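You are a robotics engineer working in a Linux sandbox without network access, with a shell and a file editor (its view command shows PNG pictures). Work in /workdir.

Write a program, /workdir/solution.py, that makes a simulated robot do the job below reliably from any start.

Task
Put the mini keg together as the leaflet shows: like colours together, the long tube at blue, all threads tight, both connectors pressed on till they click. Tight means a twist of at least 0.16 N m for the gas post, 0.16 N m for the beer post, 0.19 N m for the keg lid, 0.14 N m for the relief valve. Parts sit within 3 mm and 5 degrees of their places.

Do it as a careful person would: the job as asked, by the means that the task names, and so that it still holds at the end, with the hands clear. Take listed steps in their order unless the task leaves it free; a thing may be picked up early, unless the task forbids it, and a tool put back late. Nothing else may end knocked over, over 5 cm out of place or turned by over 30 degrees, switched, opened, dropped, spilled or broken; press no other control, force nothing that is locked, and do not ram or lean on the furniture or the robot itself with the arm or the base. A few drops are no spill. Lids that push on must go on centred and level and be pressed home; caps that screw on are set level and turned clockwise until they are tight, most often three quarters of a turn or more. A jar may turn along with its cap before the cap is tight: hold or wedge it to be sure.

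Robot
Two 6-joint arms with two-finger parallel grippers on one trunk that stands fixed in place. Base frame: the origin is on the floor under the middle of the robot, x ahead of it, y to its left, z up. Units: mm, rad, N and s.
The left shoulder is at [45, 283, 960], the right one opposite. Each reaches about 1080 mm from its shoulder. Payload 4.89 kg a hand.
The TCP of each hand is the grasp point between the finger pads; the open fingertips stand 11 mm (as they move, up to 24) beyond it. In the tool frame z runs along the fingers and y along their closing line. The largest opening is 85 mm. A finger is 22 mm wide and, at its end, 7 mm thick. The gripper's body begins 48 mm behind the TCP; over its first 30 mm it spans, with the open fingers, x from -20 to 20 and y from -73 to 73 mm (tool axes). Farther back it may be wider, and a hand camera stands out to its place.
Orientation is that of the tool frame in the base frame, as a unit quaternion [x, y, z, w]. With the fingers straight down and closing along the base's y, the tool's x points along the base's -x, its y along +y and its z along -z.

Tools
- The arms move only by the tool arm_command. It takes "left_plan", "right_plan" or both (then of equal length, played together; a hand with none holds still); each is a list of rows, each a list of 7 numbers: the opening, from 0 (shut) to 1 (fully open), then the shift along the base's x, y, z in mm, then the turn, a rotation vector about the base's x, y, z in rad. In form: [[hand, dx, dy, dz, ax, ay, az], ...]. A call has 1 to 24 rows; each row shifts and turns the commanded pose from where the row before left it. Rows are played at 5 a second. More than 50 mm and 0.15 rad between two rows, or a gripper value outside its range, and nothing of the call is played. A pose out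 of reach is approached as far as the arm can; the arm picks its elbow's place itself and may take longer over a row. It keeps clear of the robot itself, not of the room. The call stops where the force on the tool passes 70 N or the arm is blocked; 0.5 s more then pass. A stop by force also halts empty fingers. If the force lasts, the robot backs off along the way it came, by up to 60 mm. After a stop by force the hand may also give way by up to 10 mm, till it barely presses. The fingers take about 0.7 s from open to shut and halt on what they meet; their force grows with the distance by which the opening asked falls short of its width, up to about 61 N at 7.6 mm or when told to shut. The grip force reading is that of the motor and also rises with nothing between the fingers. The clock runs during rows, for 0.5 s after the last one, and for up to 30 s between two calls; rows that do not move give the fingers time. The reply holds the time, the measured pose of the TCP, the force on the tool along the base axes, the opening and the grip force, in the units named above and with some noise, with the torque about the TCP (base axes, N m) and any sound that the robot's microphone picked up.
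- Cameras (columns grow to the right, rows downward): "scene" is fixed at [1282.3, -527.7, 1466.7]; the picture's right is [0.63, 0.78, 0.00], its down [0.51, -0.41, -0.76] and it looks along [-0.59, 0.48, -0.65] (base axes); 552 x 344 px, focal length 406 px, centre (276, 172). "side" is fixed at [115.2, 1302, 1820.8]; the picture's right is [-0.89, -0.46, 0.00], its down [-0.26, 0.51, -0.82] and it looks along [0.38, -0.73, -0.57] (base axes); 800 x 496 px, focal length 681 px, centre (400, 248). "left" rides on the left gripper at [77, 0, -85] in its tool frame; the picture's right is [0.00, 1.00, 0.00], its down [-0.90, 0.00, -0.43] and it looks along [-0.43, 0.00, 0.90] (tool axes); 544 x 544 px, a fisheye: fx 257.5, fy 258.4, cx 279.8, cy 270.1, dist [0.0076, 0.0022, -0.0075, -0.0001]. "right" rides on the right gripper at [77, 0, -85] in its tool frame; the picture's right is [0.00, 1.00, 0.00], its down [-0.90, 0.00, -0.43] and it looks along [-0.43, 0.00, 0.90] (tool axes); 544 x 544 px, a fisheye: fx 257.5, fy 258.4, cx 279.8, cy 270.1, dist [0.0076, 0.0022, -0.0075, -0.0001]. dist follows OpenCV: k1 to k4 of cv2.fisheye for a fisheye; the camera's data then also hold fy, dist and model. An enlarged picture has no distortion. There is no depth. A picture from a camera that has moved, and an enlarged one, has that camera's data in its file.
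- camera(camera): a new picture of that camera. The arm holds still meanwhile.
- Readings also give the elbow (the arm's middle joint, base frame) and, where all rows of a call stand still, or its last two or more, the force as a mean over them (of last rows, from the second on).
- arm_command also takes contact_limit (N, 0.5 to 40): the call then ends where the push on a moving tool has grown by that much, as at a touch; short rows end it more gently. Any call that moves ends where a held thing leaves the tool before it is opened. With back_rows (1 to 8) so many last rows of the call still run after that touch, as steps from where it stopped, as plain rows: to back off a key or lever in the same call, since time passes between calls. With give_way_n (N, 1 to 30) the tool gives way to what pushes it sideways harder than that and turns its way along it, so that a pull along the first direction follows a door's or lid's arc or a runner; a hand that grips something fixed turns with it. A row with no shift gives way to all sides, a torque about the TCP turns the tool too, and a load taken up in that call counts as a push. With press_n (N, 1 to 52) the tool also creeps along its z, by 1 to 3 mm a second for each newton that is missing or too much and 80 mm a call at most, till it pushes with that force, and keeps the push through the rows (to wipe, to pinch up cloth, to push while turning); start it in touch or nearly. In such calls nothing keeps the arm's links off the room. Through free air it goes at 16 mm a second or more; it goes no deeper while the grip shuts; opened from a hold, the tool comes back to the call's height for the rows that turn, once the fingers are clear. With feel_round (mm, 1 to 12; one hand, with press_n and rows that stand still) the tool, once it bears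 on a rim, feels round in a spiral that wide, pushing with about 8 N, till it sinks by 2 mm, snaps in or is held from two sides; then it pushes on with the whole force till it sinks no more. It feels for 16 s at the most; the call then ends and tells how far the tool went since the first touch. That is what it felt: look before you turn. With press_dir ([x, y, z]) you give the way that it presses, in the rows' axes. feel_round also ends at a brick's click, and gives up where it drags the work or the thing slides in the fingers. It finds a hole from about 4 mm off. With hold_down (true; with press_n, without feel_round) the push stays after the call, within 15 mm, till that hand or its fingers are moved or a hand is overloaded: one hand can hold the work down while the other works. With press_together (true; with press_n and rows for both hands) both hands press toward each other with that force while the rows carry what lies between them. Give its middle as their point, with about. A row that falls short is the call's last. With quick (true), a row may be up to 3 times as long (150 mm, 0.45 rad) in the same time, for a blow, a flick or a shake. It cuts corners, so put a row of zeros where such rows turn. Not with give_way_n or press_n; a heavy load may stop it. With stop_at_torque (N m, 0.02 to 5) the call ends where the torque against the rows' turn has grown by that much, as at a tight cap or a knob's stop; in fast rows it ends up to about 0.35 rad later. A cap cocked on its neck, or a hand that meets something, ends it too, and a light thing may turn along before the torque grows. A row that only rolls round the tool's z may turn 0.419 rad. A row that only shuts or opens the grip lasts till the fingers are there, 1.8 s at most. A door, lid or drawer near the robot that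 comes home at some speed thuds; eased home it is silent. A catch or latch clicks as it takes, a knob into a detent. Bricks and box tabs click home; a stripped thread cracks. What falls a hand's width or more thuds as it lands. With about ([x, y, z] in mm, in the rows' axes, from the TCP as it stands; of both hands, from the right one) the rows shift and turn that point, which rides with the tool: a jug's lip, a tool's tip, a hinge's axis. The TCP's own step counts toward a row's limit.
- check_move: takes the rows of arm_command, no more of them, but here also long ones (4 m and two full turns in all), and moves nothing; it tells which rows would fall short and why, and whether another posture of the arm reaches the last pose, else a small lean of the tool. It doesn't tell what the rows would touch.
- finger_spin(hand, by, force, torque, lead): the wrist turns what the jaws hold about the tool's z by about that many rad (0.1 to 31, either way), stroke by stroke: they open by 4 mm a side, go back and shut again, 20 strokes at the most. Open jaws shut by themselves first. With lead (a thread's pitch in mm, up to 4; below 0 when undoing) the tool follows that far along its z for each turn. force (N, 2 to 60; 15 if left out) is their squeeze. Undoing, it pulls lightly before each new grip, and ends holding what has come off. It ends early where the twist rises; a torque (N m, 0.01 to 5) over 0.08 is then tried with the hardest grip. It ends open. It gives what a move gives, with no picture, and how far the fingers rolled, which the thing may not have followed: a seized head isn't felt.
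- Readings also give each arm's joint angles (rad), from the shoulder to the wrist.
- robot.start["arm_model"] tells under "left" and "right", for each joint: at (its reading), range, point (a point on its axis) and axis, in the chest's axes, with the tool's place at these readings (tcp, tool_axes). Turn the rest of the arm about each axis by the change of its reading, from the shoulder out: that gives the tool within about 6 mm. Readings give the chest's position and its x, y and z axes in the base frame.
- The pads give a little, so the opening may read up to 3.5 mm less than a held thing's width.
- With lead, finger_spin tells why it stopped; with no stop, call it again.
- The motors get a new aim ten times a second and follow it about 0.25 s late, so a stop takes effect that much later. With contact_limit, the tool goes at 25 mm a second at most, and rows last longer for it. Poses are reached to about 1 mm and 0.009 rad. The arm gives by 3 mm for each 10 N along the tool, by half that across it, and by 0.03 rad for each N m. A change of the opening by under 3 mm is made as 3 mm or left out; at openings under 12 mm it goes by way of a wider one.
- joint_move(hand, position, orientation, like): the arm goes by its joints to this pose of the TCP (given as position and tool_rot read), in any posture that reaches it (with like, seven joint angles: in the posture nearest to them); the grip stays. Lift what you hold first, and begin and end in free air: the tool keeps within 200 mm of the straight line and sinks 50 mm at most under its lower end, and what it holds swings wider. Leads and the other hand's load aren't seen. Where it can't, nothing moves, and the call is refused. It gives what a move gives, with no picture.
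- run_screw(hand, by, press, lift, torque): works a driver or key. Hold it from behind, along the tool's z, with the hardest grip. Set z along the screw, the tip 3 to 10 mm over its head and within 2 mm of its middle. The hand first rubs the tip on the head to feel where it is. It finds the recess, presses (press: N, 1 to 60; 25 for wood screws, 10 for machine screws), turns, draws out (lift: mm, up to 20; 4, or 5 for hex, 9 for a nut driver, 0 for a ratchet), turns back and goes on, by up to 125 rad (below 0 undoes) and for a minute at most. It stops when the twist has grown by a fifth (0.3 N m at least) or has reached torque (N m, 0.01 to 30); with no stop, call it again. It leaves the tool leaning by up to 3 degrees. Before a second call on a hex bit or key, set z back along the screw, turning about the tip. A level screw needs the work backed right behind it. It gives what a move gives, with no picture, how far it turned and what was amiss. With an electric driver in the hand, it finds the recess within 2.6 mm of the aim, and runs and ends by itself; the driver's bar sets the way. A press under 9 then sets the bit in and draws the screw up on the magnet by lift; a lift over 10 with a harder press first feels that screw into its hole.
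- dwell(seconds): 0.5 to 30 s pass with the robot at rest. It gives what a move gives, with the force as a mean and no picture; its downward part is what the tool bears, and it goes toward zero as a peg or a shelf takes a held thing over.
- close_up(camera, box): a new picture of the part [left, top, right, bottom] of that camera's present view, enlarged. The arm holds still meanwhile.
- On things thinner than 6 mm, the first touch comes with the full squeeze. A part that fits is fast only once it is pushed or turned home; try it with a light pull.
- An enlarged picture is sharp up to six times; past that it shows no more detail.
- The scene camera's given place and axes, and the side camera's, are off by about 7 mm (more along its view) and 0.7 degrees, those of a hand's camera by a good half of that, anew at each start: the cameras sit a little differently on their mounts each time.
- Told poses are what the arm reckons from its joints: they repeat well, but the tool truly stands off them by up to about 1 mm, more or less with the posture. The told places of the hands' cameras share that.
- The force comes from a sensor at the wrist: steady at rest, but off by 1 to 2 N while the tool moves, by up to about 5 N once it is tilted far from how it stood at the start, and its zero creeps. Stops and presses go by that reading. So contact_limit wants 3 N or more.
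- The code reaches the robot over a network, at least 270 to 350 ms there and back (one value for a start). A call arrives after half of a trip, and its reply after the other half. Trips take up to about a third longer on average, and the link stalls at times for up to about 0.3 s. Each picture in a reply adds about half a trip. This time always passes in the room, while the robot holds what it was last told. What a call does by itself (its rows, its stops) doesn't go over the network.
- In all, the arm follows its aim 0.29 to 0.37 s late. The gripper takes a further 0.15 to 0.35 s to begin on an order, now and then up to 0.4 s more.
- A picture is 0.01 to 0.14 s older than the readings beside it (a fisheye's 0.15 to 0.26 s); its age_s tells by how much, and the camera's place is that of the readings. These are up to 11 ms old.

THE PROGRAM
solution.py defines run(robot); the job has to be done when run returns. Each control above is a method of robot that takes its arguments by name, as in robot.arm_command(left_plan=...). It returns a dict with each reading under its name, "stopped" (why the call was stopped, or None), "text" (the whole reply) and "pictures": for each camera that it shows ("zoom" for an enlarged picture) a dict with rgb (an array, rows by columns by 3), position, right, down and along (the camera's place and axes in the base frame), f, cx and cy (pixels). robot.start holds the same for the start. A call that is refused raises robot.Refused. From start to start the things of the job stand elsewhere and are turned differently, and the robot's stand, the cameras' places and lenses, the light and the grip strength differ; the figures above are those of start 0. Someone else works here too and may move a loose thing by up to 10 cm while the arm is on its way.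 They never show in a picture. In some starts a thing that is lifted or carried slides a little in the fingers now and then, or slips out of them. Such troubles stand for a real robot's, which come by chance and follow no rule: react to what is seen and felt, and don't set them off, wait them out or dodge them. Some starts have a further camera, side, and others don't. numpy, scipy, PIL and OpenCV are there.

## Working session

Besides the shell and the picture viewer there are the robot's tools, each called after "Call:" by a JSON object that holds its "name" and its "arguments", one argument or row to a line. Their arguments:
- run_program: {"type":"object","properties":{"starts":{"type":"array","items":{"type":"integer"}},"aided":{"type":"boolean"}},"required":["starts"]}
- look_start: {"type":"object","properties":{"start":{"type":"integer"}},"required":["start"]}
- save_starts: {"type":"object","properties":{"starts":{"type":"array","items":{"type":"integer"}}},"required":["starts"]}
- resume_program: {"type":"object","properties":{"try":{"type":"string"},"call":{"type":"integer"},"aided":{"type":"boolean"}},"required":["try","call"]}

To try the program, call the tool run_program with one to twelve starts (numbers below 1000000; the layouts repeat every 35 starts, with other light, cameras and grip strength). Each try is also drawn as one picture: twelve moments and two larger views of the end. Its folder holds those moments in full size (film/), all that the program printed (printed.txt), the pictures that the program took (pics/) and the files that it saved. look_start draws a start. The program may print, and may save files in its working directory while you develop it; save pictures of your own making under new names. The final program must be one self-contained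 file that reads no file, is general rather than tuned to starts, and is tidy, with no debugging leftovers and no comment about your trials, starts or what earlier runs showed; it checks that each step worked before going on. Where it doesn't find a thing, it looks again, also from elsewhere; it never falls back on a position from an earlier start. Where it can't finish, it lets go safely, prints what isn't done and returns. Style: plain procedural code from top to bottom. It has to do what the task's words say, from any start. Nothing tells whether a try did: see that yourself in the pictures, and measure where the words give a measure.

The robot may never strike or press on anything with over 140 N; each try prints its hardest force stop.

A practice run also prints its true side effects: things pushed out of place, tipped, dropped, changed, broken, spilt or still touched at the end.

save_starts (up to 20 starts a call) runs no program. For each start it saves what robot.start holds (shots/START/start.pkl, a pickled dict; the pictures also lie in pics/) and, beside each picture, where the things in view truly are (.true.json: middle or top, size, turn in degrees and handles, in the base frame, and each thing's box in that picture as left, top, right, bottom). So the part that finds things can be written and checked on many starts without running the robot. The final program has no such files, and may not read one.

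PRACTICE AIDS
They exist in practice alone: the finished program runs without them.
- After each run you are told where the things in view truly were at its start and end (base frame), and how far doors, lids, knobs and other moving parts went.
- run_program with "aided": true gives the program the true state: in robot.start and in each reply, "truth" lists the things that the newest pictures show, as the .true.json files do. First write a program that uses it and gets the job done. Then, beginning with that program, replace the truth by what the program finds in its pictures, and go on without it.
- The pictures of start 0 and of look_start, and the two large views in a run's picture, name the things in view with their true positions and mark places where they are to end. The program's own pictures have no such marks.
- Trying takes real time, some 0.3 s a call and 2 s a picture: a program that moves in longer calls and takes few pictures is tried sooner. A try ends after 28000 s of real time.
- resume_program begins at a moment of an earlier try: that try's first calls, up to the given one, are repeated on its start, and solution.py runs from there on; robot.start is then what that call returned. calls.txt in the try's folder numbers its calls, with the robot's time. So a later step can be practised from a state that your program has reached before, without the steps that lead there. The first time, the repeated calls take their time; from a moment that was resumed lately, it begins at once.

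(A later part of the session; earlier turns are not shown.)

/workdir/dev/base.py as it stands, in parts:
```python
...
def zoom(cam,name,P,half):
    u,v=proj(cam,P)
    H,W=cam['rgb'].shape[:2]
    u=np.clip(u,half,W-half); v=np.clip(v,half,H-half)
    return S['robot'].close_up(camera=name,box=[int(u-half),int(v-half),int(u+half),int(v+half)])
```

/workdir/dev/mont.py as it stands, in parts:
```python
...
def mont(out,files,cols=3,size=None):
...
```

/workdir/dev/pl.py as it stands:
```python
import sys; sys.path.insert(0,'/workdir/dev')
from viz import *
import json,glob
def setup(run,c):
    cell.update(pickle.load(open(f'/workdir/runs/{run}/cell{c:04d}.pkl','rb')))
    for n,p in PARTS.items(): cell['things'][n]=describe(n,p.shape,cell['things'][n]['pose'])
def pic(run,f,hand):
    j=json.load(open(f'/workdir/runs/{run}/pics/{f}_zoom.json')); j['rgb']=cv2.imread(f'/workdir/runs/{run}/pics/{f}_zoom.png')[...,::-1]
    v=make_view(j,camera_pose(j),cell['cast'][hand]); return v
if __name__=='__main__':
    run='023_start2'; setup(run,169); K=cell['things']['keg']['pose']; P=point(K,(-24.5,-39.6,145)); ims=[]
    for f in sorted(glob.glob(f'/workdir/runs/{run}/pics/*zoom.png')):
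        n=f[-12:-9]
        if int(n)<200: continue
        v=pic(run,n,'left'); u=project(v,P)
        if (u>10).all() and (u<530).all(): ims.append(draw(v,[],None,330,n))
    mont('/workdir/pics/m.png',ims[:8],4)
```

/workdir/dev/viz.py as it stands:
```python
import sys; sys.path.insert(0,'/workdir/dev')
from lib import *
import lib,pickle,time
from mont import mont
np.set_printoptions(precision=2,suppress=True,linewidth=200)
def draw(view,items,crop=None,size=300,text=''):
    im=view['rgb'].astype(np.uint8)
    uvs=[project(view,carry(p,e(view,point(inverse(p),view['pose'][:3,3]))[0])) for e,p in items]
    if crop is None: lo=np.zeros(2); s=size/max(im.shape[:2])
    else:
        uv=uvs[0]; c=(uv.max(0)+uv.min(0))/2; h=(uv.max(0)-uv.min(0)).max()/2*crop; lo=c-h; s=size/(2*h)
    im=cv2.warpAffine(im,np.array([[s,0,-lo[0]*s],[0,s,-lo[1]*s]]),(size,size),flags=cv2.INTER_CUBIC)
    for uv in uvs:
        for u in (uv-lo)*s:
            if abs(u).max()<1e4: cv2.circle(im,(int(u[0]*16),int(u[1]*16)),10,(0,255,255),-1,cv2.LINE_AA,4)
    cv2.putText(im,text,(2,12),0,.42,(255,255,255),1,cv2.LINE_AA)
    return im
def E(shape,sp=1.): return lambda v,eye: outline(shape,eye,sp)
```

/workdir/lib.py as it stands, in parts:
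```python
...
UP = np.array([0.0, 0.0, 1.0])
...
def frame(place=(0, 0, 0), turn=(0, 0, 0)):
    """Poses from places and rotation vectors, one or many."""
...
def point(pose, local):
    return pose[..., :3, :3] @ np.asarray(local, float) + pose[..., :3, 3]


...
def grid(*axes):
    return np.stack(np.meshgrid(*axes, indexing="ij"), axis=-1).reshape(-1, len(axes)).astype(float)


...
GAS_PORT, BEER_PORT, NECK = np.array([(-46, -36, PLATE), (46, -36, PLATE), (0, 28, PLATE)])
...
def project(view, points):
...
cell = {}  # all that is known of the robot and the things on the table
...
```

Call:
{"name": "run_program", "arguments": {
  "starts": [12,13,14,15,16,17,18,19,20,21,22,23],
  "aided": true
}}

```text
start 12: the program ran to its end; ended at 1456 s after 591 calls; force stops 0; side effects: none; picture: runs/024_start12/film.png
truly, at the start (base frame, mm): mini keg middle [843.0, 53.0, 817.0], turned -96.0 degrees; short dip tube middle [915.0, 342.0, 770.0], turned -172.0 degrees; poppet middle [882.0, 397.0, 745.0], turned -79.0 degrees; long dip tube middle [883.0, -331.0, 819.0], turned -93.0 degrees; poppet middle [854.0, -351.0, 754.0], turned -98.0 degrees; gas post middle [742.0, 408.0, 753.0], turned 99.0 degrees; gas connector middle [635.0, 325.0, 755.0], turned 159.0 degrees; beer post middle [755.0, -194.0, 756.0], turned 37.0 degrees; beer connector middle [745.0, -312.0, 760.0], turned -159.0 degrees; keg lid middle [864.0, 259.0, 764.0], turned 149.0 degrees; relief valve middle [839.0, -247.0, 762.0], turned 85.0 degrees; beer fitting board middle [795.0, -286.0, 762.0], turned -93.0 degrees; gas fitting board middle [785.0, 295.0, 753.0], turned -96.0 degrees
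truly, at the end (base frame, mm): mini keg middle [815.0, 48.0, 817.0], turned -96.0 degrees; short dip tube middle [784.0, 97.0, 875.0], turned 8.0 degrees; poppet middle [784.0, 97.0, 906.0], turned -12.0 degrees; long dip tube middle [775.0, 6.0, 826.0], turned -82.0 degrees; poppet middle [775.0, 6.0, 906.0], turned 75.0 degrees; gas post middle [784.0, 97.0, 904.0], turned -177.0 degrees; gas connector middle [794.0, 96.0, 925.0], turned -96.0 degrees; beer post middle [775.0, 6.0, 904.0], turned -85.0 degrees; beer connector middle [785.0, 5.0, 925.0], turned -96.0 degrees; keg lid middle [843.0, 45.0, 896.0], turned -39.0 degrees; relief valve middle [843.0, 45.0, 914.0], turned -6.0 degrees; kitchen scale tare button middle [365.0, -664.0, 839.0], slid to -0.0 (shut 0.0, open 2.0); kitchen scale middle [420.0, -750.0, 829.0], turned 180.0 degrees; sponge middle [660.0, -690.0, 836.0], turned 0.0 degrees
truly, parts that move: kitchen scale tare button slides from 0 (shut) to 2 (open) mm: -0 at the start, -0 to -0 on the way, -0 at the end

start 13: the program ran to its end; ended at 1544 s after 619 calls; force stops 0; side effects: none; picture: runs/024_start13/film.png
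truly, at the start (base frame, mm): mini keg middle [733.0, 65.0, 817.0], turned -167.0 degrees; short dip tube middle [924.0, 295.0, 761.0], turned -138.0 degrees; poppet middle [877.0, 340.0, 754.0], turned 57.0 degrees; long dip tube middle [875.0, -319.0, 819.0], turned -95.0 degrees; poppet middle [821.0, -258.0, 754.0], turned 150.0 degrees; gas post middle [759.0, 422.0, 753.0], turned 45.0 degrees; gas connector middle [647.0, 384.0, 758.0], turned 81.0 degrees; beer post middle [846.0, -168.0, 753.0], turned 114.0 degrees; beer connector middle [682.0, -360.0, 756.0], turned -91.0 degrees; keg lid middle [798.0, 286.0, 764.0], turned 124.0 degrees; relief valve middle [682.0, -257.0, 762.0], turned 110.0 degrees; gas fitting board middle [763.0, 317.0, 753.0], turned -80.0 degrees; beer fitting board middle [789.0, -272.0, 762.0], turned -95.0 degrees
truly, at the end (base frame, mm): mini keg middle [734.0, 65.0, 817.0], turned -168.0 degrees; short dip tube middle [771.0, 110.0, 875.0], turned -141.0 degrees; poppet middle [772.0, 110.0, 906.0], turned 16.0 degrees; long dip tube middle [682.0, 90.0, 826.0], turned -101.0 degrees; poppet middle [682.0, 90.0, 906.0], turned 148.0 degrees; gas post middle [772.0, 110.0, 904.0], turned -131.0 degrees; gas connector middle [774.0, 100.0, 925.0], turned -167.0 degrees; beer post middle [682.0, 90.0, 903.0], turned 86.0 degrees; beer connector middle [684.0, 81.0, 925.0], turned -166.0 degrees; keg lid middle [740.0, 38.0, 896.0], turned 113.0 degrees; relief valve middle [740.0, 38.0, 914.0], turned 148.0 degrees; kitchen scale tare button middle [365.0, -664.0, 839.0], slid to -0.0 (shut 0.0, open 2.0); kitchen scale middle [420.0, -750.0, 829.0], turned 180.0 degrees; sponge middle [660.0, -690.0, 836.0], turned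 0.0 degrees
truly, parts that move: kitchen scale tare button slides from 0 (shut) to 2 (open) mm: -0 at the start, -0 to -0 on the way, -0 at the end

start 14: the program ran to its end; ended at 1561 s after 636 calls; force stops 0; side effects: none; picture: runs/024_start14/film.png
truly, at the start (base frame, mm): mini keg middle [791.0, 10.0, 817.0], turned -41.0 degrees; short dip tube middle [883.0, 348.0, 770.0], turned 82.0 degrees; poppet middle [798.0, 262.0, 755.0], turned -39.0 degrees; long dip tube middle [859.0, -317.0, 819.0], turned -91.0 degrees; poppet middle [797.0, -228.0, 754.0], turned 73.0 degrees; gas post middle [755.0, 392.0, 763.0], turned -179.0 degrees; gas connector middle [673.0, 399.0, 758.0], turned 160.0 degrees; beer post middle [666.0, -332.0, 762.0], turned -29.0 degrees; beer connector middle [632.0, -270.0, 757.0], turned -105.0 degrees; keg lid middle [707.0, 280.0, 762.0], turned 142.0 degrees; relief valve middle [645.0, -210.0, 762.0], turned -118.0 degrees; beer fitting board middle [770.0, -275.0, 762.0], turned -91.0 degrees
truly, at the end (base frame, mm): mini keg middle [791.0, 11.0, 817.0], turned -42.0 degrees; short dip tube middle [733.0, 14.0, 875.0], turned -90.0 degrees; long dip tube middle [802.0, -47.0, 826.0], turned -65.0 degrees; poppet middle [802.0, -47.0, 906.0], turned 172.0 degrees; gas post middle [733.0, 14.0, 904.0], turned 39.0 degrees; gas connector middle [740.0, 21.0, 925.0], turned -42.0 degrees; beer post middle [802.0, -47.0, 904.0], turned 142.0 degrees; beer connector middle [808.0, -40.0, 925.0], turned -42.0 degrees; keg lid middle [810.0, 31.0, 896.0], turned 126.0 degrees; relief valve middle [810.0, 31.0, 914.0], turned 104.0 degrees; kitchen scale tare button middle [365.0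, -664.0, 839.0], slid to -0.0 (shut 0.0, open 2.0); kitchen scale middle [420.0, -750.0, 829.0], turned 180.0 degrees; sponge middle [660.0, -690.0, 836.0], turned 0.0 degrees
truly, parts that move: kitchen scale tare button slides from 0 (shut) to 2 (open) mm: -0 at the start, -0 to -0 on the way, -0 at the end

start 15: the program ran to its end; ended at 934 s after 413 calls; force stops 0; side effects: wj beer poppet on the floor; picture: runs/024_start15/film.png
truly, at the start (base frame, mm): mini keg middle [813.0, 70.0, 817.0], turned 14.0 degrees; short dip tube middle [924.0, 412.0, 770.0], turned -47.0 degrees; poppet middle [826.0, 338.0, 754.0], turned 134.0 degrees; long dip tube middle [940.0, -337.0, 819.0], turned -98.0 degrees; poppet middle [942.0, -290.0, 754.0], turned 36.0 degrees; gas post middle [752.0, 304.0, 762.0], turned 39.0 degrees; gas connector middle [828.0, 463.0, 755.0], turned 27.0 degrees; beer post middle [725.0, -173.0, 753.0], turned 112.0 degrees; beer connector middle [793.0, -382.0, 752.0], turned -88.0 degrees; keg lid middle [907.0, 317.0, 764.0], turned 20.0 degrees; relief valve middle [761.0, -285.0, 762.0], turned 165.0 degrees; beer fitting board middle [857.0, -285.0, 762.0], turned -98.0 degrees
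truly, at the end (base frame, mm): mini keg middle [783.0, 84.0, 817.0], turned 14.0 degrees; short dip tube middle [747.0, 38.0, 875.0], turned -69.0 degrees; long dip tube middle [836.0, 60.0, 826.0], turned -1.0 degrees; gas post middle [747.0, 38.0, 903.0], turned 96.0 degrees; gas connector middle [828.0, 463.0, 755.0], turned 27.0 degrees; beer post middle [725.0, -173.0, 753.0], turned 112.0 degrees; beer connector middle [793.0, -382.0, 752.0], turned -88.0 degrees; keg lid middle [907.0, 317.0, 764.0], turned 20.0 degrees; relief valve middle [761.0, -285.0, 762.0], turned 165.0 degrees; kitchen scale tare button middle [415.0, -664.0, 839.0], slid to -0.0 (shut 0.0, open 2.0); kitchen scale middle [470.0, -750.0, 829.0], turned 180.0 degrees
truly, parts that move: pizza box left back ear turns from 90 (shut) to 0 (open) degrees: 0 at the start, 0 to 0 on the way, 0 at the end; pizza box left side turns from 90 (shut) to 0 (open) degrees: 0 at the start, 0 to 0 on the way, 0 at the end; pizza box left lid wing turns from 90 (shut) to 0 (open) degrees: 0 at the start, 0 to 0 on the way, 0 at the end; kitchen scale tare button slides from 0 (shut) to 2 (open) mm: -0 at the start, -0 to -0 on the way, -0 at the end

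start 16: the program ran to its end; ended at 1755 s after 747 calls; force stops 0; side effects: none; picture: runs/024_start16/film.png
truly, at the start (base frame, mm): mini keg middle [753.0, -61.0, 817.0], turned 116.0 degrees; short dip tube middle [910.0, 245.0, 770.0], turned 24.0 degrees; poppet middle [819.0, 324.0, 755.0], turned 139.0 degrees; long dip tube middle [871.0, -418.0, 819.0], turned -90.0 degrees; poppet middle [709.0, -289.0, 755.0], turned 53.0 degrees; gas post middle [661.0, 181.0, 756.0], turned -134.0 degrees; gas connector middle [774.0, 292.0, 758.0], turned 74.0 degrees; beer post middle [634.0, -324.0, 756.0], turned 179.0 degrees; beer connector middle [718.0, -392.0, 760.0], turned -131.0 degrees; keg lid middle [789.0, 140.0, 764.0], turned -177.0 degrees; relief valve middle [959.0, -449.0, 753.0], turned -136.0 degrees; gas fitting board middle [802.0, 201.0, 753.0], turned -88.0 degrees
truly, at the end (base frame, mm): mini keg middle [756.0, -66.0, 817.0], turned 116.0 degrees; short dip tube middle [808.0, -92.0, 875.0], turned 98.0 degrees; long dip tube middle [768.0, -9.0, 826.0], turned -79.0 degrees; poppet middle [768.0, -9.0, 906.0], turned 80.0 degrees; gas post middle [808.0, -92.0, 903.0], turned -135.0 degrees; gas connector middle [800.0, -96.0, 925.0], turned 115.0 degrees; beer post middle [768.0, -9.0, 904.0], turned 139.0 degrees; beer connector middle [759.0, -13.0, 925.0], turned 116.0 degrees; keg lid middle [731.0, -79.0, 896.0], turned 175.0 degrees; relief valve middle [731.0, -79.0, 914.0], turned -174.0 degrees; kitchen scale tare button middle [365.0, -764.0, 839.0], slid to -0.0 (shut 0.0, open 2.0)
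truly, parts that move: kitchen scale tare button slides from 0 (shut) to 2 (open) mm: -0 at the start, -0 to -0 on the way, -0 at the end

start 17: the program ran to its end; ended at 1305 s after 587 calls; force stops 0; side effects: none; picture: runs/024_start17/film.png
truly, at the start (base frame, mm): mini keg middle [802.0, 23.0, 817.0], turned -47.0 degrees; short dip tube middle [917.0, 422.0, 761.0], turned 145.0 degrees; poppet middle [852.0, 327.0, 754.0], turned -57.0 degrees; long dip tube middle [895.0, -255.0, 819.0], turned -68.0 degrees; poppet middle [679.0, -294.0, 754.0], turned 118.0 degrees; gas post middle [637.0, 397.0, 756.0], turned -166.0 degrees; gas connector middle [726.0, 334.0, 760.0], turned -21.0 degrees; beer post middle [800.0, -269.0, 762.0], turned -81.0 degrees; beer connector middle [744.0, -161.0, 754.0], turned 89.0 degrees; keg lid middle [763.0, 258.0, 764.0], turned -5.0 degrees; relief valve middle [907.0, -339.0, 753.0], turned -139.0 degrees; beer fitting board middle [796.0, -252.0, 762.0], turned -68.0 degrees
truly, at the end (base frame, mm): mini keg middle [802.0, 23.0, 817.0], turned -47.0 degrees; short dip tube middle [744.0, 32.0, 875.0], turned -47.0 degrees; poppet middle [745.0, 32.0, 906.0], turned -127.0 degrees; long dip tube middle [807.0, -35.0, 826.0], turned 42.0 degrees; poppet middle [813.0, -28.0, 907.0], turned 138.0 degrees; gas post middle [744.0, 32.0, 904.0], turned 27.0 degrees; gas connector middle [726.0, 334.0, 760.0], turned -21.0 degrees; beer post middle [814.0, -26.0, 909.0], turned -87.0 degrees; beer connector middle [744.0, -161.0, 754.0], turned 89.0 degrees; keg lid middle [763.0, 258.0, 764.0], turned -5.0 degrees; relief valve middle [907.0, -339.0, 753.0], turned -139.0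 degrees; kitchen scale tare button middle [365.0, -664.0, 839.0], slid to -0.0 (shut 0.0, open 2.0); kitchen scale middle [420.0, -750.0, 829.0], turned 180.0 degrees; sponge middle [660.0, -690.0, 836.0], turned 0.0 degrees
truly, parts that move: kitchen scale tare button slides from 0 (shut) to 2 (open) mm: -0 at the start, -0 to -0 on the way, -0 at the end

start 18: the program ran to its end; ended at 1521 s after 608 calls; force stops 0; side effects: none; picture: runs/024_start18/film.png
truly, at the start (base frame, mm): mini keg middle [751.0, -21.0, 817.0], turned 73.0 degrees; short dip tube middle [879.0, 388.0, 770.0], turned 161.0 degrees; poppet middle [827.0, 286.0, 755.0], turned 12.0 degrees; long dip tube middle [875.0, -323.0, 819.0], turned -98.0 degrees; poppet middle [936.0, -307.0, 745.0], turned 171.0 degrees; gas post middle [795.0, 335.0, 763.0], turned -76.0 degrees; gas connector middle [755.0, 396.0, 760.0], turned 127.0 degrees; beer post middle [813.0, -170.0, 753.0], turned 49.0 degrees; beer connector middle [666.0, -312.0, 759.0], turned 170.0 degrees; keg lid middle [669.0, 308.0, 761.0], turned 28.0 degrees; relief valve middle [692.0, -193.0, 762.0], turned -12.0 degrees; beer fitting board middle [792.0, -271.0, 762.0], turned -98.0 degrees; gas fitting board middle [804.0, 371.0, 753.0], turned -80.0 degrees
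truly, at the end (base frame, mm): mini keg middle [751.0, -22.0, 817.0], turned 72.0 degrees; short dip tube middle [772.0, -76.0, 875.0], turned 3.0 degrees; poppet middle [772.0, -76.0, 906.0], turned 107.0 degrees; long dip tube middle [799.0, 11.0, 826.0], turned 136.0 degrees; poppet middle [799.0, 11.0, 906.0], turned 6.0 degrees; gas post middle [771.0, -76.0, 904.0], turned 99.0 degrees; gas connector middle [762.0, -73.0, 925.0], turned 72.0 degrees; beer post middle [799.0, 11.0, 904.0], turned 90.0 degrees; beer connector middle [790.0, 14.0, 925.0], turned 72.0 degrees; keg lid middle [724.0, -13.0, 896.0], turned 61.0 degrees; relief valve middle [724.0, -13.0, 914.0], turned 17.0 degrees; kitchen scale tare button middle [365.0, -664.0, 839.0], slid to -0.0 (shut 0.0, open 2.0); kitchen scale middle [420.0, -750.0, 829.0], turned 180.0 degrees; sponge middle [660.0, -690.0, 836.0], turned 0.0 degrees
truly, parts that move: kitchen scale tare button slides from 0 (shut) to 2 (open) mm: -0 at the start, -0 to -0 on the way, -0 at the end

start 19: the program ran to its end; ended at 1458 s after 584 calls; force stops 0; side effects: none; picture: runs/024_start19/film.png
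truly, at the start (base frame, mm): mini keg middle [815.0, -66.0, 817.0], turned -60.0 degrees; short dip tube middle [958.0, 332.0, 770.0], turned 165.0 degrees; poppet middle [768.0, 375.0, 749.0], turned -9.0 degrees; long dip tube middle [940.0, -347.0, 819.0], turned -75.0 degrees; poppet middle [854.0, -299.0, 754.0], turned 42.0 degrees; gas post middle [963.0, 283.0, 763.0], turned 46.0 degrees; gas connector middle [716.0, 206.0, 756.0], turned -1.0 degrees; beer post middle [685.0, -300.0, 756.0], turned -146.0 degrees; beer connector middle [750.0, -380.0, 760.0], turned -2.0 degrees; keg lid middle [814.0, 245.0, 764.0], turned 161.0 degrees; relief valve middle [762.0, -302.0, 762.0], turned 44.0 degrees; gas fitting board middle [829.0, 276.0, 753.0], turned -99.0 degrees; beer fitting board middle [842.0, -333.0, 762.0], turned -75.0 degrees
truly, at the end (base frame, mm): mini keg middle [818.0, -59.0, 817.0], turned -60.0 degrees; short dip tube middle [764.0, -37.0, 875.0], turned 167.0 degrees; poppet middle [764.0, -37.0, 906.0], turned -10.0 degrees; long dip tube middle [809.0, -117.0, 826.0], turned 35.0 degrees; poppet middle [809.0, -117.0, 906.0], turned 64.0 degrees; gas post middle [764.0, -37.0, 903.0], turned -173.0 degrees; gas connector middle [772.0, -32.0, 925.0], turned -60.0 degrees; beer post middle [809.0, -117.0, 904.0], turned -83.0 degrees; beer connector middle [818.0, -112.0, 925.0], turned -61.0 degrees; keg lid middle [842.0, -46.0, 896.0], turned -71.0 degrees; relief valve middle [842.0, -46.0, 914.0], turned -51.0 degrees; kitchen scale tare button middle [415.0, -714.0, 839.0], slid to -0.0 (shut 0.0, open 2.0)
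truly, parts that move: kitchen scale tare button slides from 0 (shut) to 2 (open) mm: -0 at the start, -0 to -0 on the way, -0 at the end

start 20: the program ran to its end; ended at 1468 s after 600 calls; force stops 0; side effects: none; picture: runs/024_start20/film.png
truly, at the start (base frame, mm): mini keg middle [767.0, -3.0, 817.0], turned -33.0 degrees; short dip tube middle [923.0, 419.0, 761.0], turned 125.0 degrees; poppet middle [763.0, 327.0, 754.0], turned 138.0 degrees; long dip tube middle [886.0, -336.0, 819.0], turned -96.0 degrees; poppet middle [728.0, -235.0, 754.0], turned 146.0 degrees; gas post middle [886.0, 303.0, 762.0], turned -120.0 degrees; gas connector middle [676.0, 420.0, 758.0], turned 95.0 degrees; beer post middle [876.0, -299.0, 762.0], turned -153.0 degrees; beer connector middle [660.0, -239.0, 756.0], turned -120.0 degrees; keg lid middle [717.0, 235.0, 761.0], turned -3.0 degrees; relief valve middle [822.0, -356.0, 762.0], turned 102.0 degrees; gas fitting board middle [780.0, 330.0, 753.0], turned -90.0 degrees; beer fitting board middle [800.0, -288.0, 762.0], turned -96.0 degrees
truly, at the end (base frame, mm): mini keg middle [768.0, -3.0, 817.0], turned -32.0 degrees; short dip tube middle [710.0, -9.0, 875.0], turned -43.0 degrees; poppet middle [710.0, -10.0, 906.0], turned -16.0 degrees; long dip tube middle [787.0, -58.0, 826.0], turned -72.0 degrees; poppet middle [788.0, -59.0, 906.0], turned -139.0 degrees; gas post middle [710.0, -9.0, 904.0], turned 139.0 degrees; gas connector middle [715.0, -1.0, 925.0], turned -33.0 degrees; beer post middle [788.0, -58.0, 904.0], turned -92.0 degrees; beer connector middle [793.0, -50.0, 925.0], turned -32.0 degrees; keg lid middle [783.0, 20.0, 896.0], turned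 -1.0 degrees; relief valve middle [783.0, 20.0, 914.0], turned 139.0 degrees; kitchen scale tare button middle [365.0, -664.0, 839.0], slid to -0.0 (shut 0.0, open 2.0); kitchen scale middle [420.0, -750.0, 829.0], turned 180.0 degrees; sponge middle [660.0, -690.0, 836.0], turned 0.0 degrees
truly, parts that move: kitchen scale tare button slides from 0 (shut) to 2 (open) mm: -0 at the start, -0 to -0 on the way, -0 at the end

start 21: the program ran to its end; ended at 1670 s after 651 calls; force stops 0; side effects: none; picture: runs/024_start21/film.png
truly, at the start (base frame, mm): mini keg middle [779.0, 9.0, 817.0], turned 150.0 degrees; short dip tube middle [830.0, 296.0, 770.0], turned -142.0 degrees; poppet middle [660.0, 261.0, 755.0], turned -41.0 degrees; long dip tube middle [870.0, -310.0, 819.0], turned -90.0 degrees; poppet middle [920.0, -346.0, 755.0], turned 3.0 degrees; gas post middle [896.0, 366.0, 762.0], turned -140.0 degrees; gas connector middle [725.0, 421.0, 759.0], turned 85.0 degrees; beer post middle [882.0, -178.0, 756.0], turned 121.0 degrees; beer connector middle [781.0, -325.0, 760.0], turned 56.0 degrees; keg lid middle [787.0, 363.0, 764.0], turned 76.0 degrees; relief valve middle [750.0, -178.0, 753.0], turned 98.0 degrees; beer fitting board middle [780.0, -270.0, 762.0], turned -90.0 degrees; gas fitting board middle [774.0, 335.0, 753.0], turned -97.0 degrees
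truly, at the end (base frame, mm): mini keg middle [759.0, 12.0, 817.0], turned 150.0 degrees; short dip tube middle [816.0, 20.0, 875.0], turned -73.0 degrees; poppet middle [816.0, 20.0, 906.0], turned 175.0 degrees; long dip tube middle [737.0, 66.0, 826.0], turned -105.0 degrees; poppet middle [737.0, 66.0, 906.0], turned 143.0 degrees; gas post middle [817.0, 21.0, 904.0], turned -172.0 degrees; gas connector middle [812.0, 12.0, 925.0], turned 150.0 degrees; beer post middle [737.0, 66.0, 904.0], turned 151.0 degrees; beer connector middle [730.0, 59.0, 925.0], turned 137.0 degrees; keg lid middle [745.0, -12.0, 896.0], turned 51.0 degrees; relief valve middle [745.0, -12.0, 914.0], turned 51.0 degrees; kitchen scale tare button middle [365.0, -664.0, 839.0], slid to -0.0 (shut 0.0, open 2.0); kitchen scale middle [420.0, -750.0, 829.0], turned 180.0 degrees; sponge middle [660.0, -690.0, 836.0], turned 0.0 degrees
truly, parts that move: kitchen scale tare button slides from 0 (shut) to 2 (open) mm: -0 at the start, -0 to -0 on the way, -0 at the end

start 22: the program ran to its end; ended at 1776 s after 730 calls; force stops 0; side effects: none; picture: runs/024_start22/film.png
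truly, at the start (base frame, mm): mini keg middle [846.0, -114.0, 817.0], turned -44.0 degrees; short dip tube middle [904.0, 208.0, 770.0], turned 80.0 degrees; poppet middle [923.0, 153.0, 745.0], turned -63.0 degrees; long dip tube middle [893.0, -456.0, 819.0], turned -105.0 degrees; poppet middle [929.0, -414.0, 754.0], turned 167.0 degrees; gas post middle [707.0, 164.0, 753.0], turned -115.0 degrees; gas connector middle [705.0, 321.0, 756.0], turned 115.0 degrees; beer post middle [723.0, -266.0, 753.0], turned 82.0 degrees; beer connector middle [769.0, -360.0, 760.0], turned 122.0 degrees; keg lid middle [824.0, 213.0, 764.0], turned 88.0 degrees; relief valve middle [848.0, -383.0, 762.0], turned -148.0 degrees; gas fitting board middle [835.0, 253.0, 753.0], turned -93.0 degrees
truly, at the end (base frame, mm): mini keg middle [847.0, -113.0, 817.0], turned -45.0 degrees; short dip tube middle [789.0, -106.0, 875.0], turned -51.0 degrees; poppet middle [790.0, -107.0, 906.0], turned 118.0 degrees; long dip tube middle [854.0, -171.0, 826.0], turned -124.0 degrees; poppet middle [855.0, -171.0, 906.0], turned 18.0 degrees; gas post middle [789.0, -106.0, 903.0], turned 147.0 degrees; gas connector middle [797.0, -99.0, 925.0], turned -46.0 degrees; beer post middle [854.0, -171.0, 903.0], turned 177.0 degrees; beer connector middle [861.0, -164.0, 925.0], turned -44.0 degrees; keg lid middle [867.0, -93.0, 896.0], turned 147.0 degrees; relief valve middle [867.0, -93.0, 914.0], turned 133.0 degrees; kitchen scale tare button middle [415.0, -764.0, 839.0], slid to -0.0 (shut 0.0, open 2.0)
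truly, parts that move: kitchen scale tare button slides from 0 (shut) to 2 (open) mm: -0 at the start, -0 to -0 on the way, -0 at the end

start 23: the program ran to its end; ended at 896 s after 403 calls; force stops 0; side effects: none; picture: runs/024_start23/film.png
truly, at the start (base frame, mm): mini keg middle [583.0, -500.0, 817.0], turned -156.0 degrees; short dip tube middle [900.0, -369.0, 770.0], turned 70.0 degrees; poppet middle [813.0, -403.0, 755.0], turned 124.0 degrees; long dip tube middle [449.0, -782.0, 819.0], turned -131.0 degrees; poppet middle [323.0, -695.0, 754.0], turned -80.0 degrees; gas post middle [669.0, -263.0, 754.0], turned -46.0 degrees; gas connector middle [867.0, -201.0, 756.0], turned 121.0 degrees; beer post middle [394.0, -650.0, 762.0], turned 2.0 degrees; beer connector middle [375.0, -540.0, 755.0], turned -31.0 degrees; keg lid middle [762.0, -215.0, 764.0], turned 95.0 degrees; relief valve middle [413.0, -768.0, 762.0], turned -157.0 degrees; sponge middle [15.0, -919.0, 836.0], turned -45.0 degrees; pastry ball middle [-28.0, -1061.0, 836.0], turned -4.0 degrees; pastry ball middle [-77.0, -1011.0, 836.0], turned 38.0 degrees; beer fitting board middle [408.0, -692.0, 762.0], turned -131.0 degrees
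truly, at the end (base frame, mm): mini keg middle [583.0, -500.0, 817.0], turned -156.0 degrees; short dip tube middle [610.0, -449.0, 875.0], turned 16.0 degrees; poppet middle [611.0, -449.0, 906.0], turned 108.0 degrees; long dip tube middle [526.0, -486.0, 826.0], turned -106.0 degrees; poppet middle [792.0, -308.0, 754.0], turned -30.0 degrees; gas post middle [669.0, -263.0, 754.0], turned -46.0 degrees; gas connector middle [868.0, -201.0, 756.0], turned 121.0 degrees; beer post middle [394.0, -649.0, 762.0], turned 2.0 degrees; beer connector middle [375.0, -540.0, 755.0], turned -31.0 degrees; keg lid middle [762.0, -215.0, 764.0], turned 95.0 degrees; relief valve middle [413.0, -768.0, 762.0], turned -157.0 degrees; beer fitting board middle [408.0, -692.0, 762.0], turned -131.0 degrees
truly, parts that move: pizza box left back ear turns from 90 (shut) to 0 (open) degrees: 0 at the start, 0 to 0 on the way, 0 at the end; pizza box left lid wing turns from 90 (shut) to 0 (open) degrees: 0 at the start, 0 to 0 on the way, 0 at the end; pizza box left side turns from 90 (shut) to 0 (open) degrees: 0 at the start, 0 to 0 on the way, 0 at the end
```

```bash
cd /workdir; cp solution.py dev/sol_024.py
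cat > sm.sh <<'E'
#!/bin/bash
for d in $(ls -d /workdir/runs/$1_start* | sort -V); do echo "== ${d##*start}: $(grep -E "DONE|FAILED|DROPPED|SLIPPED|NOT SEATED|KEG LOST|Stopped|Trace|Error|twist|False$" $d/log.txt | grep -v pressed | sed -E 's/DONE (.)[a-z]* ?(.{0,3}).*/+\1\2/; s/ *twist [a-z ]+/t/; s/ *plan .*False/stage/' | tr '\n' ';' | tr -s ' ' | cut -c1-420)"; done
E
chmod +x sm.sh; ./sm.sh 024
```

```text
== 12: +stub;+ltub;+gpop;+bpop;t0.29 10;+gpos;t0.28 8;+bpos;t0.35 6;+l;t0.25 14;+v;+gcon;+bcon;
== 13: +stub;+ltub;stage;+gpop;+bpop;t0.29 19;+gpos;t0.44 23;+bpos;t0.34 10;+l;t0.26 13;+v;+gcon;+bcon;
== 14: +stub;+ltub;+gpop;stage;stage;+bpop;t0.28 14;+gpos;t0.28 32;+bpos; SLIPPED;t0.33 11;+l;t0.27 14;+v;+gcon;+bcon;
== 15: +stub;+ltub;+gpop;stage;+bpop;t0.3 20;+gpos; NOT SEATED beer poppet;Stopped: the beer poppet cannot be found. Not done: beer poppet, beer post, lid, valve, gas connector, beer connector.;
== 16: stage; SET FAILED; SET FAILED; SET FAILED;+stub;+ltub;+gpop;+bpop;t0.34 24;+gpos;t0.28 11;+bpos;t0.35 16;+l;stage;t0.27 9;+v;+gcon;+bcon;
== 17: +stub;+ltub; SET FAILED; SET FAILED; DROPPED;stage; TAKE FAILED; DROPPED;stage; TAKE FAILED;stage;+gpop;+bpop; SET FAILED; SET FAILED; DROPPED;t0.29 13;+gpos; SET FAILED; SET FAILED; DROPPED; NOT SEATED beer poppet;Stopped: the beer poppet cannot be found. Not done: beer poppet, beer post, lid, valve, gas connector, beer connector.;
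== 18: +stub;+ltub;+gpop;+bpop;t0.3 15;+gpos;t0.3 16;+bpos;t0.34 15;+l;t0.24 13;+v;+gcon;+bcon;
== 19: +stub;+ltub;+gpop;+bpop;t0.41 21;+gpos;t0.29 13;+bpos;t0.33 7;+l;t0.24 8;+v;+gcon;+bcon;
== 20: +stub;+ltub;+gpop;+bpop;t0.3 8;+gpos;t0.28 10;+bpos;t0.33 16;+l;t0.29 23;+v;+gcon;+bcon;
== 21: +stub;+ltub;+gpop;+bpop;t0.29 14;+gpos; NOT SEATED beer poppet;+bpop;t0.28 14;+bpos;t0.34 15;+l;t0.24 10;+v;+gcon;+bcon;
== 22: +stub;+ltub;stage; SET FAILED; SET FAILED;+gpop; TAKE FAILED;stage;stage;+bpop;t0.28 25;+gpos;t0.28 1;+bpos;t0.33 13;+l; SLIPPED;t0.24 12;+v;+gcon;+bcon;
== 23: +stub;+ltub;+gpop;stage;stage;stage;stage;stage;stage;stage;stage;stage;stage;stage;stage;Stopped: the beer poppet could not be set on its seat. Not done: beer poppet, gas post, beer post, lid, valve, gas connector, beer connector.;
```

```bash
cd /workdir && for s in 15 21; do echo == $s; awk '/DONE gas poppet/{p=1} p{print} /NOT SEATED/{exit}' runs/024_start$s/log.txt | sed 's/np.float64//g' | tr -s ' ' | cut -c1-150 | grep -v -E "^ (inspect|still|gripped|in hand)" | tail -32; done
```

```text
== 15
DONE gas poppet
beer poppet 197 420.5
 plan right -90 9.4 0.6 False
 HELD TRUE [-0.59 -0.62 0.08] tilt 90 89.9
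beer poppet 217 468.5
 plan right 55 9.4 2.8 True
 HELD TRUE [ 0.66 1. -0.1 ] tilt 90 88.9
 setting 2.2 53.57351132331508
 HELD TRUE [-0.07 -0.2 -0.67] tilt 1 0.3
 keg 0.31 [0.93 1.32 0.21]
 lowered beer poppet True 8.7 [ 0.15 0.28 12.97] 0.2
 on seat beer poppet 0.31 [-0.39 -0.48 0.84] 0.34 [ 0.29 1.46 11.7 ] 2.9 70.2
 TRUE poppet2 [ 47.56 -36.59 166. ] 0 -184.0 [11. 41.] keg [783.0, 85.0, 817.0] 14.0 call 248
DONE beer poppet
 on seat gas poppet 0.33 [-0.57 -1.26 0.02] 0.39 [-0.17 -0.58 11.65] 0.7 -0.0
gas post 254 540.0
 plan left 45 27.4 0.8 True
 HELD TRUE [-0.67 0.43 0.75] tilt 90 90.4
 setting 1.1 45.24382193172201
 HELD TRUE [-0.42 0.9 0.94] tilt 0 0.5
 keg 0.34 [0.56 0.96 0.02]
 lowered gas post True 3.5 [-0.4 0. 6.41] 0.2
 on seat gas post 0.32 [-0.07 -0.13 0.11] 0.42 [0.1 0.03 6.48] 0.1 -120.4
 TRUE gas post [-46.06 -35.92 168. ] 0 82.0 [ 6. 49.] keg [783.0, 85.0, 817.0] 14.0 call 289
 keg 0.34 [-0.08 -0.67 -0.03]
 TRUE gas post [-46.06 -35.92 164. ] 0 112.0 [ 2. 45.] keg [783.0, 84.0, 817.0] 14.0 call 297
 twist gas post 0.3 20
 on seat gas post 0.35 [-0.14 0.42 -0.29] 0.4 [0.14 0.09 1.87] 0.0 -120.3
 TRUE gas post [-46.06 -35.92 163. ] 0 82.0 [ 2. 45.] keg [783.0, 84.0, 817.0] 14.0 call 329
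DONE gas post
 on seat beer poppet 0.32 [ 0.22 -0.25 0.18] 0.07 [-3.86 -1.18 11.22] 13.2 -0.1
 NOT SEATED beer poppet
== 21
DONE gas poppet
beer poppet 199 431.6
 plan right 0 9.4 0.8 True
 HELD TRUE [ 0.42 -1.43 -0.47] tilt 0 1.8
 setting 0.7 2.0679801603738825
 HELD TRUE [ 1.13 -0.79 0.3 ] tilt 2 0.3
 keg 0.31 [0.34 1.84 0.15]
 lowered beer poppet True 8.7 [-0.23 0.22 12.4 ] 0.3
 on seat beer poppet 0.3 [-0.35 -0.66 0.6 ] 0.36 [-0.43 -0.71 11.8 ] 0.0 -120.1
 TRUE poppet2 [ 45.42 -36.56 166. ] 0 -116.0 [11. 41.] keg [759.0, 12.0, 817.0] 151.0 call 232
DONE beer poppet
 on seat gas poppet 0.34 [-0.08 0.09 0.6 ] 0.39 [-0.24 -0.84 11.68] 0.5 0.0
 TRUE poppet3 [-46.36 -35.99 166. ] 0 29.0 [11. 41.] keg [759.0, 12.0, 817.0] 151.0 call 237
gas post 237 510.5
 plan left 62 27.4 0.6 True
 HELD TRUE [-0.34 0.65 0.09] tilt 90 90.0
 setting 2.0 61.49157762027435
 HELD TRUE [ 0.19 0.56 -0.37] tilt 0 0.4
 keg 0.33 [ 1.33 -1.01 0.01]
 lowered gas post True 7.5 [-1.16 -0.64 7.61] 0.7
 on seat gas post 0.36 [-0.75 -0.37 0.36] 0.42 [0.03 0.06 6.45] 0.1 -140.7
 TRUE gas post [-46.36 -35.99 168. ] 0 -327.0 [ 6. 49.] keg [759.0, 12.0, 817.0] 151.0 call 272
 keg 0.36 [ 0.37 -0.36 -0.03]
 TRUE gas post [-46.36 -35.99 164. ] 0 -298.0 [ 2. 45.] keg [759.0, 12.0, 817.0] 151.0 call 279
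 twist gas post 0.29 14
 on seat gas post 0.3 [0.41 0.52 0.39] 0.38 [0.08 0.06 2.15] 0.2 -140.7
 TRUE gas post [-45.49 -35.51 164. ] 0 -322.0 [ 2. 45.] keg [760.0, 12.0, 817.0] 151.0 call 305
DONE gas post
 on seat beer poppet 0.35 [-0.38 0.38 0.45] 0.11 [ 1.14 0.88 14.77] 3.0 -0.0
 TRUE poppet2 [ 47.11 -2.47 145. ] 90 -43.0 [-2. 11.] keg [760.0, 12.0, 817.0] 151.0 call 310
 NOT SEATED beer poppet
```

```bash
cd /workdir && cat > dev/bp.py <<'E'
from pl import *
ims=[]
for run,c,lo,hi in (('024_start15',248,249,332),('024_start21',232,233,308)):
    setup(run,c); P=point(cell['things']['keg']['pose'],BEER_PORT+25*UP)
    calls=[l.split()[0] for l in open(f'/workdir/runs/{run}/calls.log') if ' close ' in l]
    for n,f in zip(calls,sorted(glob.glob(f'/workdir/runs/{run}/pics/*zoom.png'))):
        if lo<=int(n)<=hi:
            v=pic(run,f[-12:-9],'left'); u=project(v,P)
            if (u>0).all() and (u<544).all(): ims.append(draw(v,[(lambda v,e:(grid((-28,28),(-28,28),(-20,20)),),frame(P))],1,190,run[9:]+' '+n))
mont('/workdir/pics/m.png',ims,7)
E
rm -f pics/m.png; (cd dev; python3 bp.py); sed -n '289,326p' runs/024_start15/calls.log | cut -c1-200 | grep -v -E "close|camer"
```

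```text
290 614.5 arm_c l x12 o41.4 [ 2.5 8.8 -45.6] [-0.15 0.28 -1.31] -> p[747.1 38.7 960.2] f[0.22 0.21 -0.07] t[-0.02 0.03 0.0] w41.5 j0.05
293 617.5 arm_c l x2 o41.4 [ 0.2 -0.8 -2.8] [0. 0. 0.] -> p[746.8 37.3 957.9] f[0.1 0.1 -0.1] t[-0.01 0.04 -0.02] w41.5 j0.05
294 618.9 arm_c l x2 o41.4 [ 0.5 0.6 -0.5] [0. 0. 0.] -> p[747.6 37.9 956.9] f[0.1 0.1 0.0] t[-0.02 0.02 -0.01] w41.5 j0.05
295 622.3 arm_c {contact_limit: 6} l x12 o41.4 [ 0. 0. -44.1] [0. 0. 0.] -> p[747.8 37.7 913.1] f[0.0 0.1 0.3] t[-0.01 0.03 -0.01] w41.5 j0.05
296 689.0 finge {hand: left by: 25 lead: 1.5} -> p[746.9 37.7 909.6] f[0.04 0.2 0.06] t[-0.02 0.04 0.0] w38.4 j-2.57 fingers rolled: 18.326 | strokes: 7
298 695.3 arm_c l x24 o41.4 [0. 0. 0.] [ 0.02 -0. 3.3 ] -> p[746.3 37.8 909.7] f[-0.1 0.3 0.2] t[-0.03 0.01 -0.01] w41.3 j0.73
299 697.1 arm_c l x4 o41.4 [0. 0. 0.] [ 0. -0. 0.27] -> p[746.4 37.8 909.8] f[-0.19 0.06 -0.13] t[0.01 0.01 -0.01] w41.3 j1.00
300 699.2 arm_c l x3 o15.4 [0. 0. 0.] [0. 0. 0.] -> p[746.6 37.5 909.9] f[0.17 -0.79 0.06] t[-0.09 -0.05 -0.01] w27.1 j1.00
301 701.8 arm_c {press_n: 12 hold_down: True} l x8 o15.4 [0. 0. 0.] [0. 0. 0.] -> p[746.5 37.5 909.9] f[-0.63 -1.85 11.32] t[-0.05 0.06 0.02] w27.1 j1.00
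302 703.3 arm_c l x3 o15.4 [0. 0. 0.] [ 0. 0. -0.02] -> p[746.5 37.5 909.9] f[-0.41 -1.93 10.91] t[-0.06 0.11 0.03] w27.1 j0.98
303 704.9 arm_c l x3 o15.4 [0. 0. 0.] [ 0. 0. -0.02] -> p[746.5 37.4 909.9] f[-2.37 0.67 11.46] t[-0.17 0.06 0.02] w27.1 j0.97
304 706.5 arm_c l x3 o15.4 [0. 0. 0.] [ 0. 0. -0.02] -> p[746.4 37.5 909.9] f[-0.84 -1.81 10.82] t[-0.15 0.05 0.02] w27.1 j0.95
305 710.8 arm_c {stop_at_torque: 0.24} l x10 o15.4 [0. 0. 0.] [ 0. 0. -0.14] -> p[746.4 37.5 909.9] f[-2.64 1.25 11.02] t[-0.27 0.0 0.09] w27.1 j0.81
306 715.0 arm_c {stop_at_torque: 0.24} l x10 o15.4 [0. 0. 0.] [ 0. 0. -0.14] -> p[746.3 37.6 909.8] f[-2.91 0.76 10.95] t[-0.23 0.02 0.18] w27.1 j0.68
307 716.5 arm_c l x3 o15.4 [0. 0. 0.] [ 0. 0. -0.02] -> p[746.3 37.6 909.8] f[-3.02 0.52 11.16] t[-0.19 -0.02 0.22] w27.1 j0.66
308 718.1 arm_c l x3 o15.4 [0. 0. 0.] [ 0. 0. -0.02] -> p[746.3 37.6 909.8] f[-2.9 0.61 11.17] t[-0.22 0.0 0.23] w27.1 j0.64
309 719.6 arm_c l x3 o15.4 [0. 0. 0.] [ 0. 0. -0.02] -> p[746.3 37.6 909.8] f[-2.89 0.47 11.14] t[-0.21 -0.03 0.25] w27.1 j0.63
310 721.2 arm_c l x3 o15.4 [0. 0. 0.] [ 0. 0. -0.02] -> p[746.3 37.6 909.8] f[-2.9 0.69 11.25] t[-0.27 -0.03 0.25] w27.1 j0.61
311 722.7 arm_c l x3 o15.4 [0. 0. 0.] [ 0. 0. -0.02] -> p[746.3 37.6 909.8] f[-2.99 0.7 11.39] t[-0.22 -0.01 0.26] w27.1 j0.59
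312 724.2 arm_c l x3 o15.4 [0. 0. 0.] [ 0. 0. -0.02] -> p[746.3 37.6 909.8] f[-2.98 0.66 11.12] t[-0.24 -0.04 0.25] w27.1 j0.58
313 725.9 arm_c l x3 o15.4 [0. 0. 0.] [ 0. 0. -0.02] -> p[746.3 37.6 909.8] f[-3.0 0.6 10.93] t[-0.22 -0.02 0.25] w27.1 j0.56
314 727.4 arm_c l x3 o15.4 [0. 0. 0.] [ 0. 0. -0.02] -> p[746.3 37.6 909.8] f[-2.83 0.48 10.91] t[-0.19 0.02 0.26] w27.1 j0.54
315 729.0 arm_c l x3 o15.4 [0. 0. 0.] [ 0. 0. -0.02] -> p[746.3 37.7 909.8] f[-2.33 -0.12 11.24] t[0.0 0.06 0.26] w27.1 j0.52
316 730.5 arm_c l x3 o15.4 [0. 0. 0.] [ 0. 0. -0.02] -> p[746.4 37.7 909.8] f[-2.62 0.29 11.18] t[-0.11 -0.05 0.28] w27.1 j0.51
317 731.9 arm_c l x2 o15.4 [0. 0. 0.] [0. 0. 0.] -> p[746.4 37.7 909.8] f[-2.43 0.24 11.22] t[-0.09 -0.03 0.26] w27.1 j0.50
318 733.4 arm_c l x3 o15.4 [0. 0. 0.] [ 0. 0. -0.02] -> p[746.4 37.7 909.8] f[-2.51 0.31 11.05] t[-0.03 0.04 0.28] w27.1 j0.49
319 734.8 arm_c l x2 o15.4 [0. 0. 0.] [0. 0. 0.] -> p[746.4 37.7 909.8] f[-2.57 0.46 11.08] t[-0.07 -0.01 0.21] w27.1 j0.48
320 736.4 arm_c l x3 o15.4 [0. 0. 0.] [ 0. 0. -0.02] -> p[746.4 37.7 909.8] f[-2.79 0.82 11.11] t[-0.22 0.02 0.25] w27.1 j0.47
321 738.0 arm_c l x3 o15.4 [0. 0. 0.] [ 0. 0. -0.02] -> p[746.3 37.7 909.8] f[-2.87 0.78 11.15] t[-0.22 -0.01 0.31] w27.1 j0.46
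322 739.4 arm_c l x2 o15.4 [0. 0. 0.] [0. 0. 0.] -> p[746.3 37.7 909.8] f[-2.84 0.81 11.31] t[-0.23 -0.02 0.29] w27.1 j0.45
323 741.8 arm_c l x3 o37.1 [0. 0. 0.] [0. 0. 0.] -> p[746.3 37.8 909.8] f[-0.05 0.19 0.07] t[-0.06 -0.01 -0.03] w37.2 j0.45
324 743.9 arm_c l x6 o37.1 [ 0. 0. 55.] [0. 0. 0.] -> p[746.1 38.0 958.6] f[-0.1 0.2 -0.3] t[-0.03 -0.01 -0.02] w37.2 j0.45
325 746.3 arm_c l x6 o37.1 [ -4.8 -44.8 38. ] [ 0.44 -0.24 -0.07] -> p[741.9 -6.9 996.3] f[-0.24 -1.23 -1.34] t[0.3 -0.11 0.04] w37.2 j0.59
```

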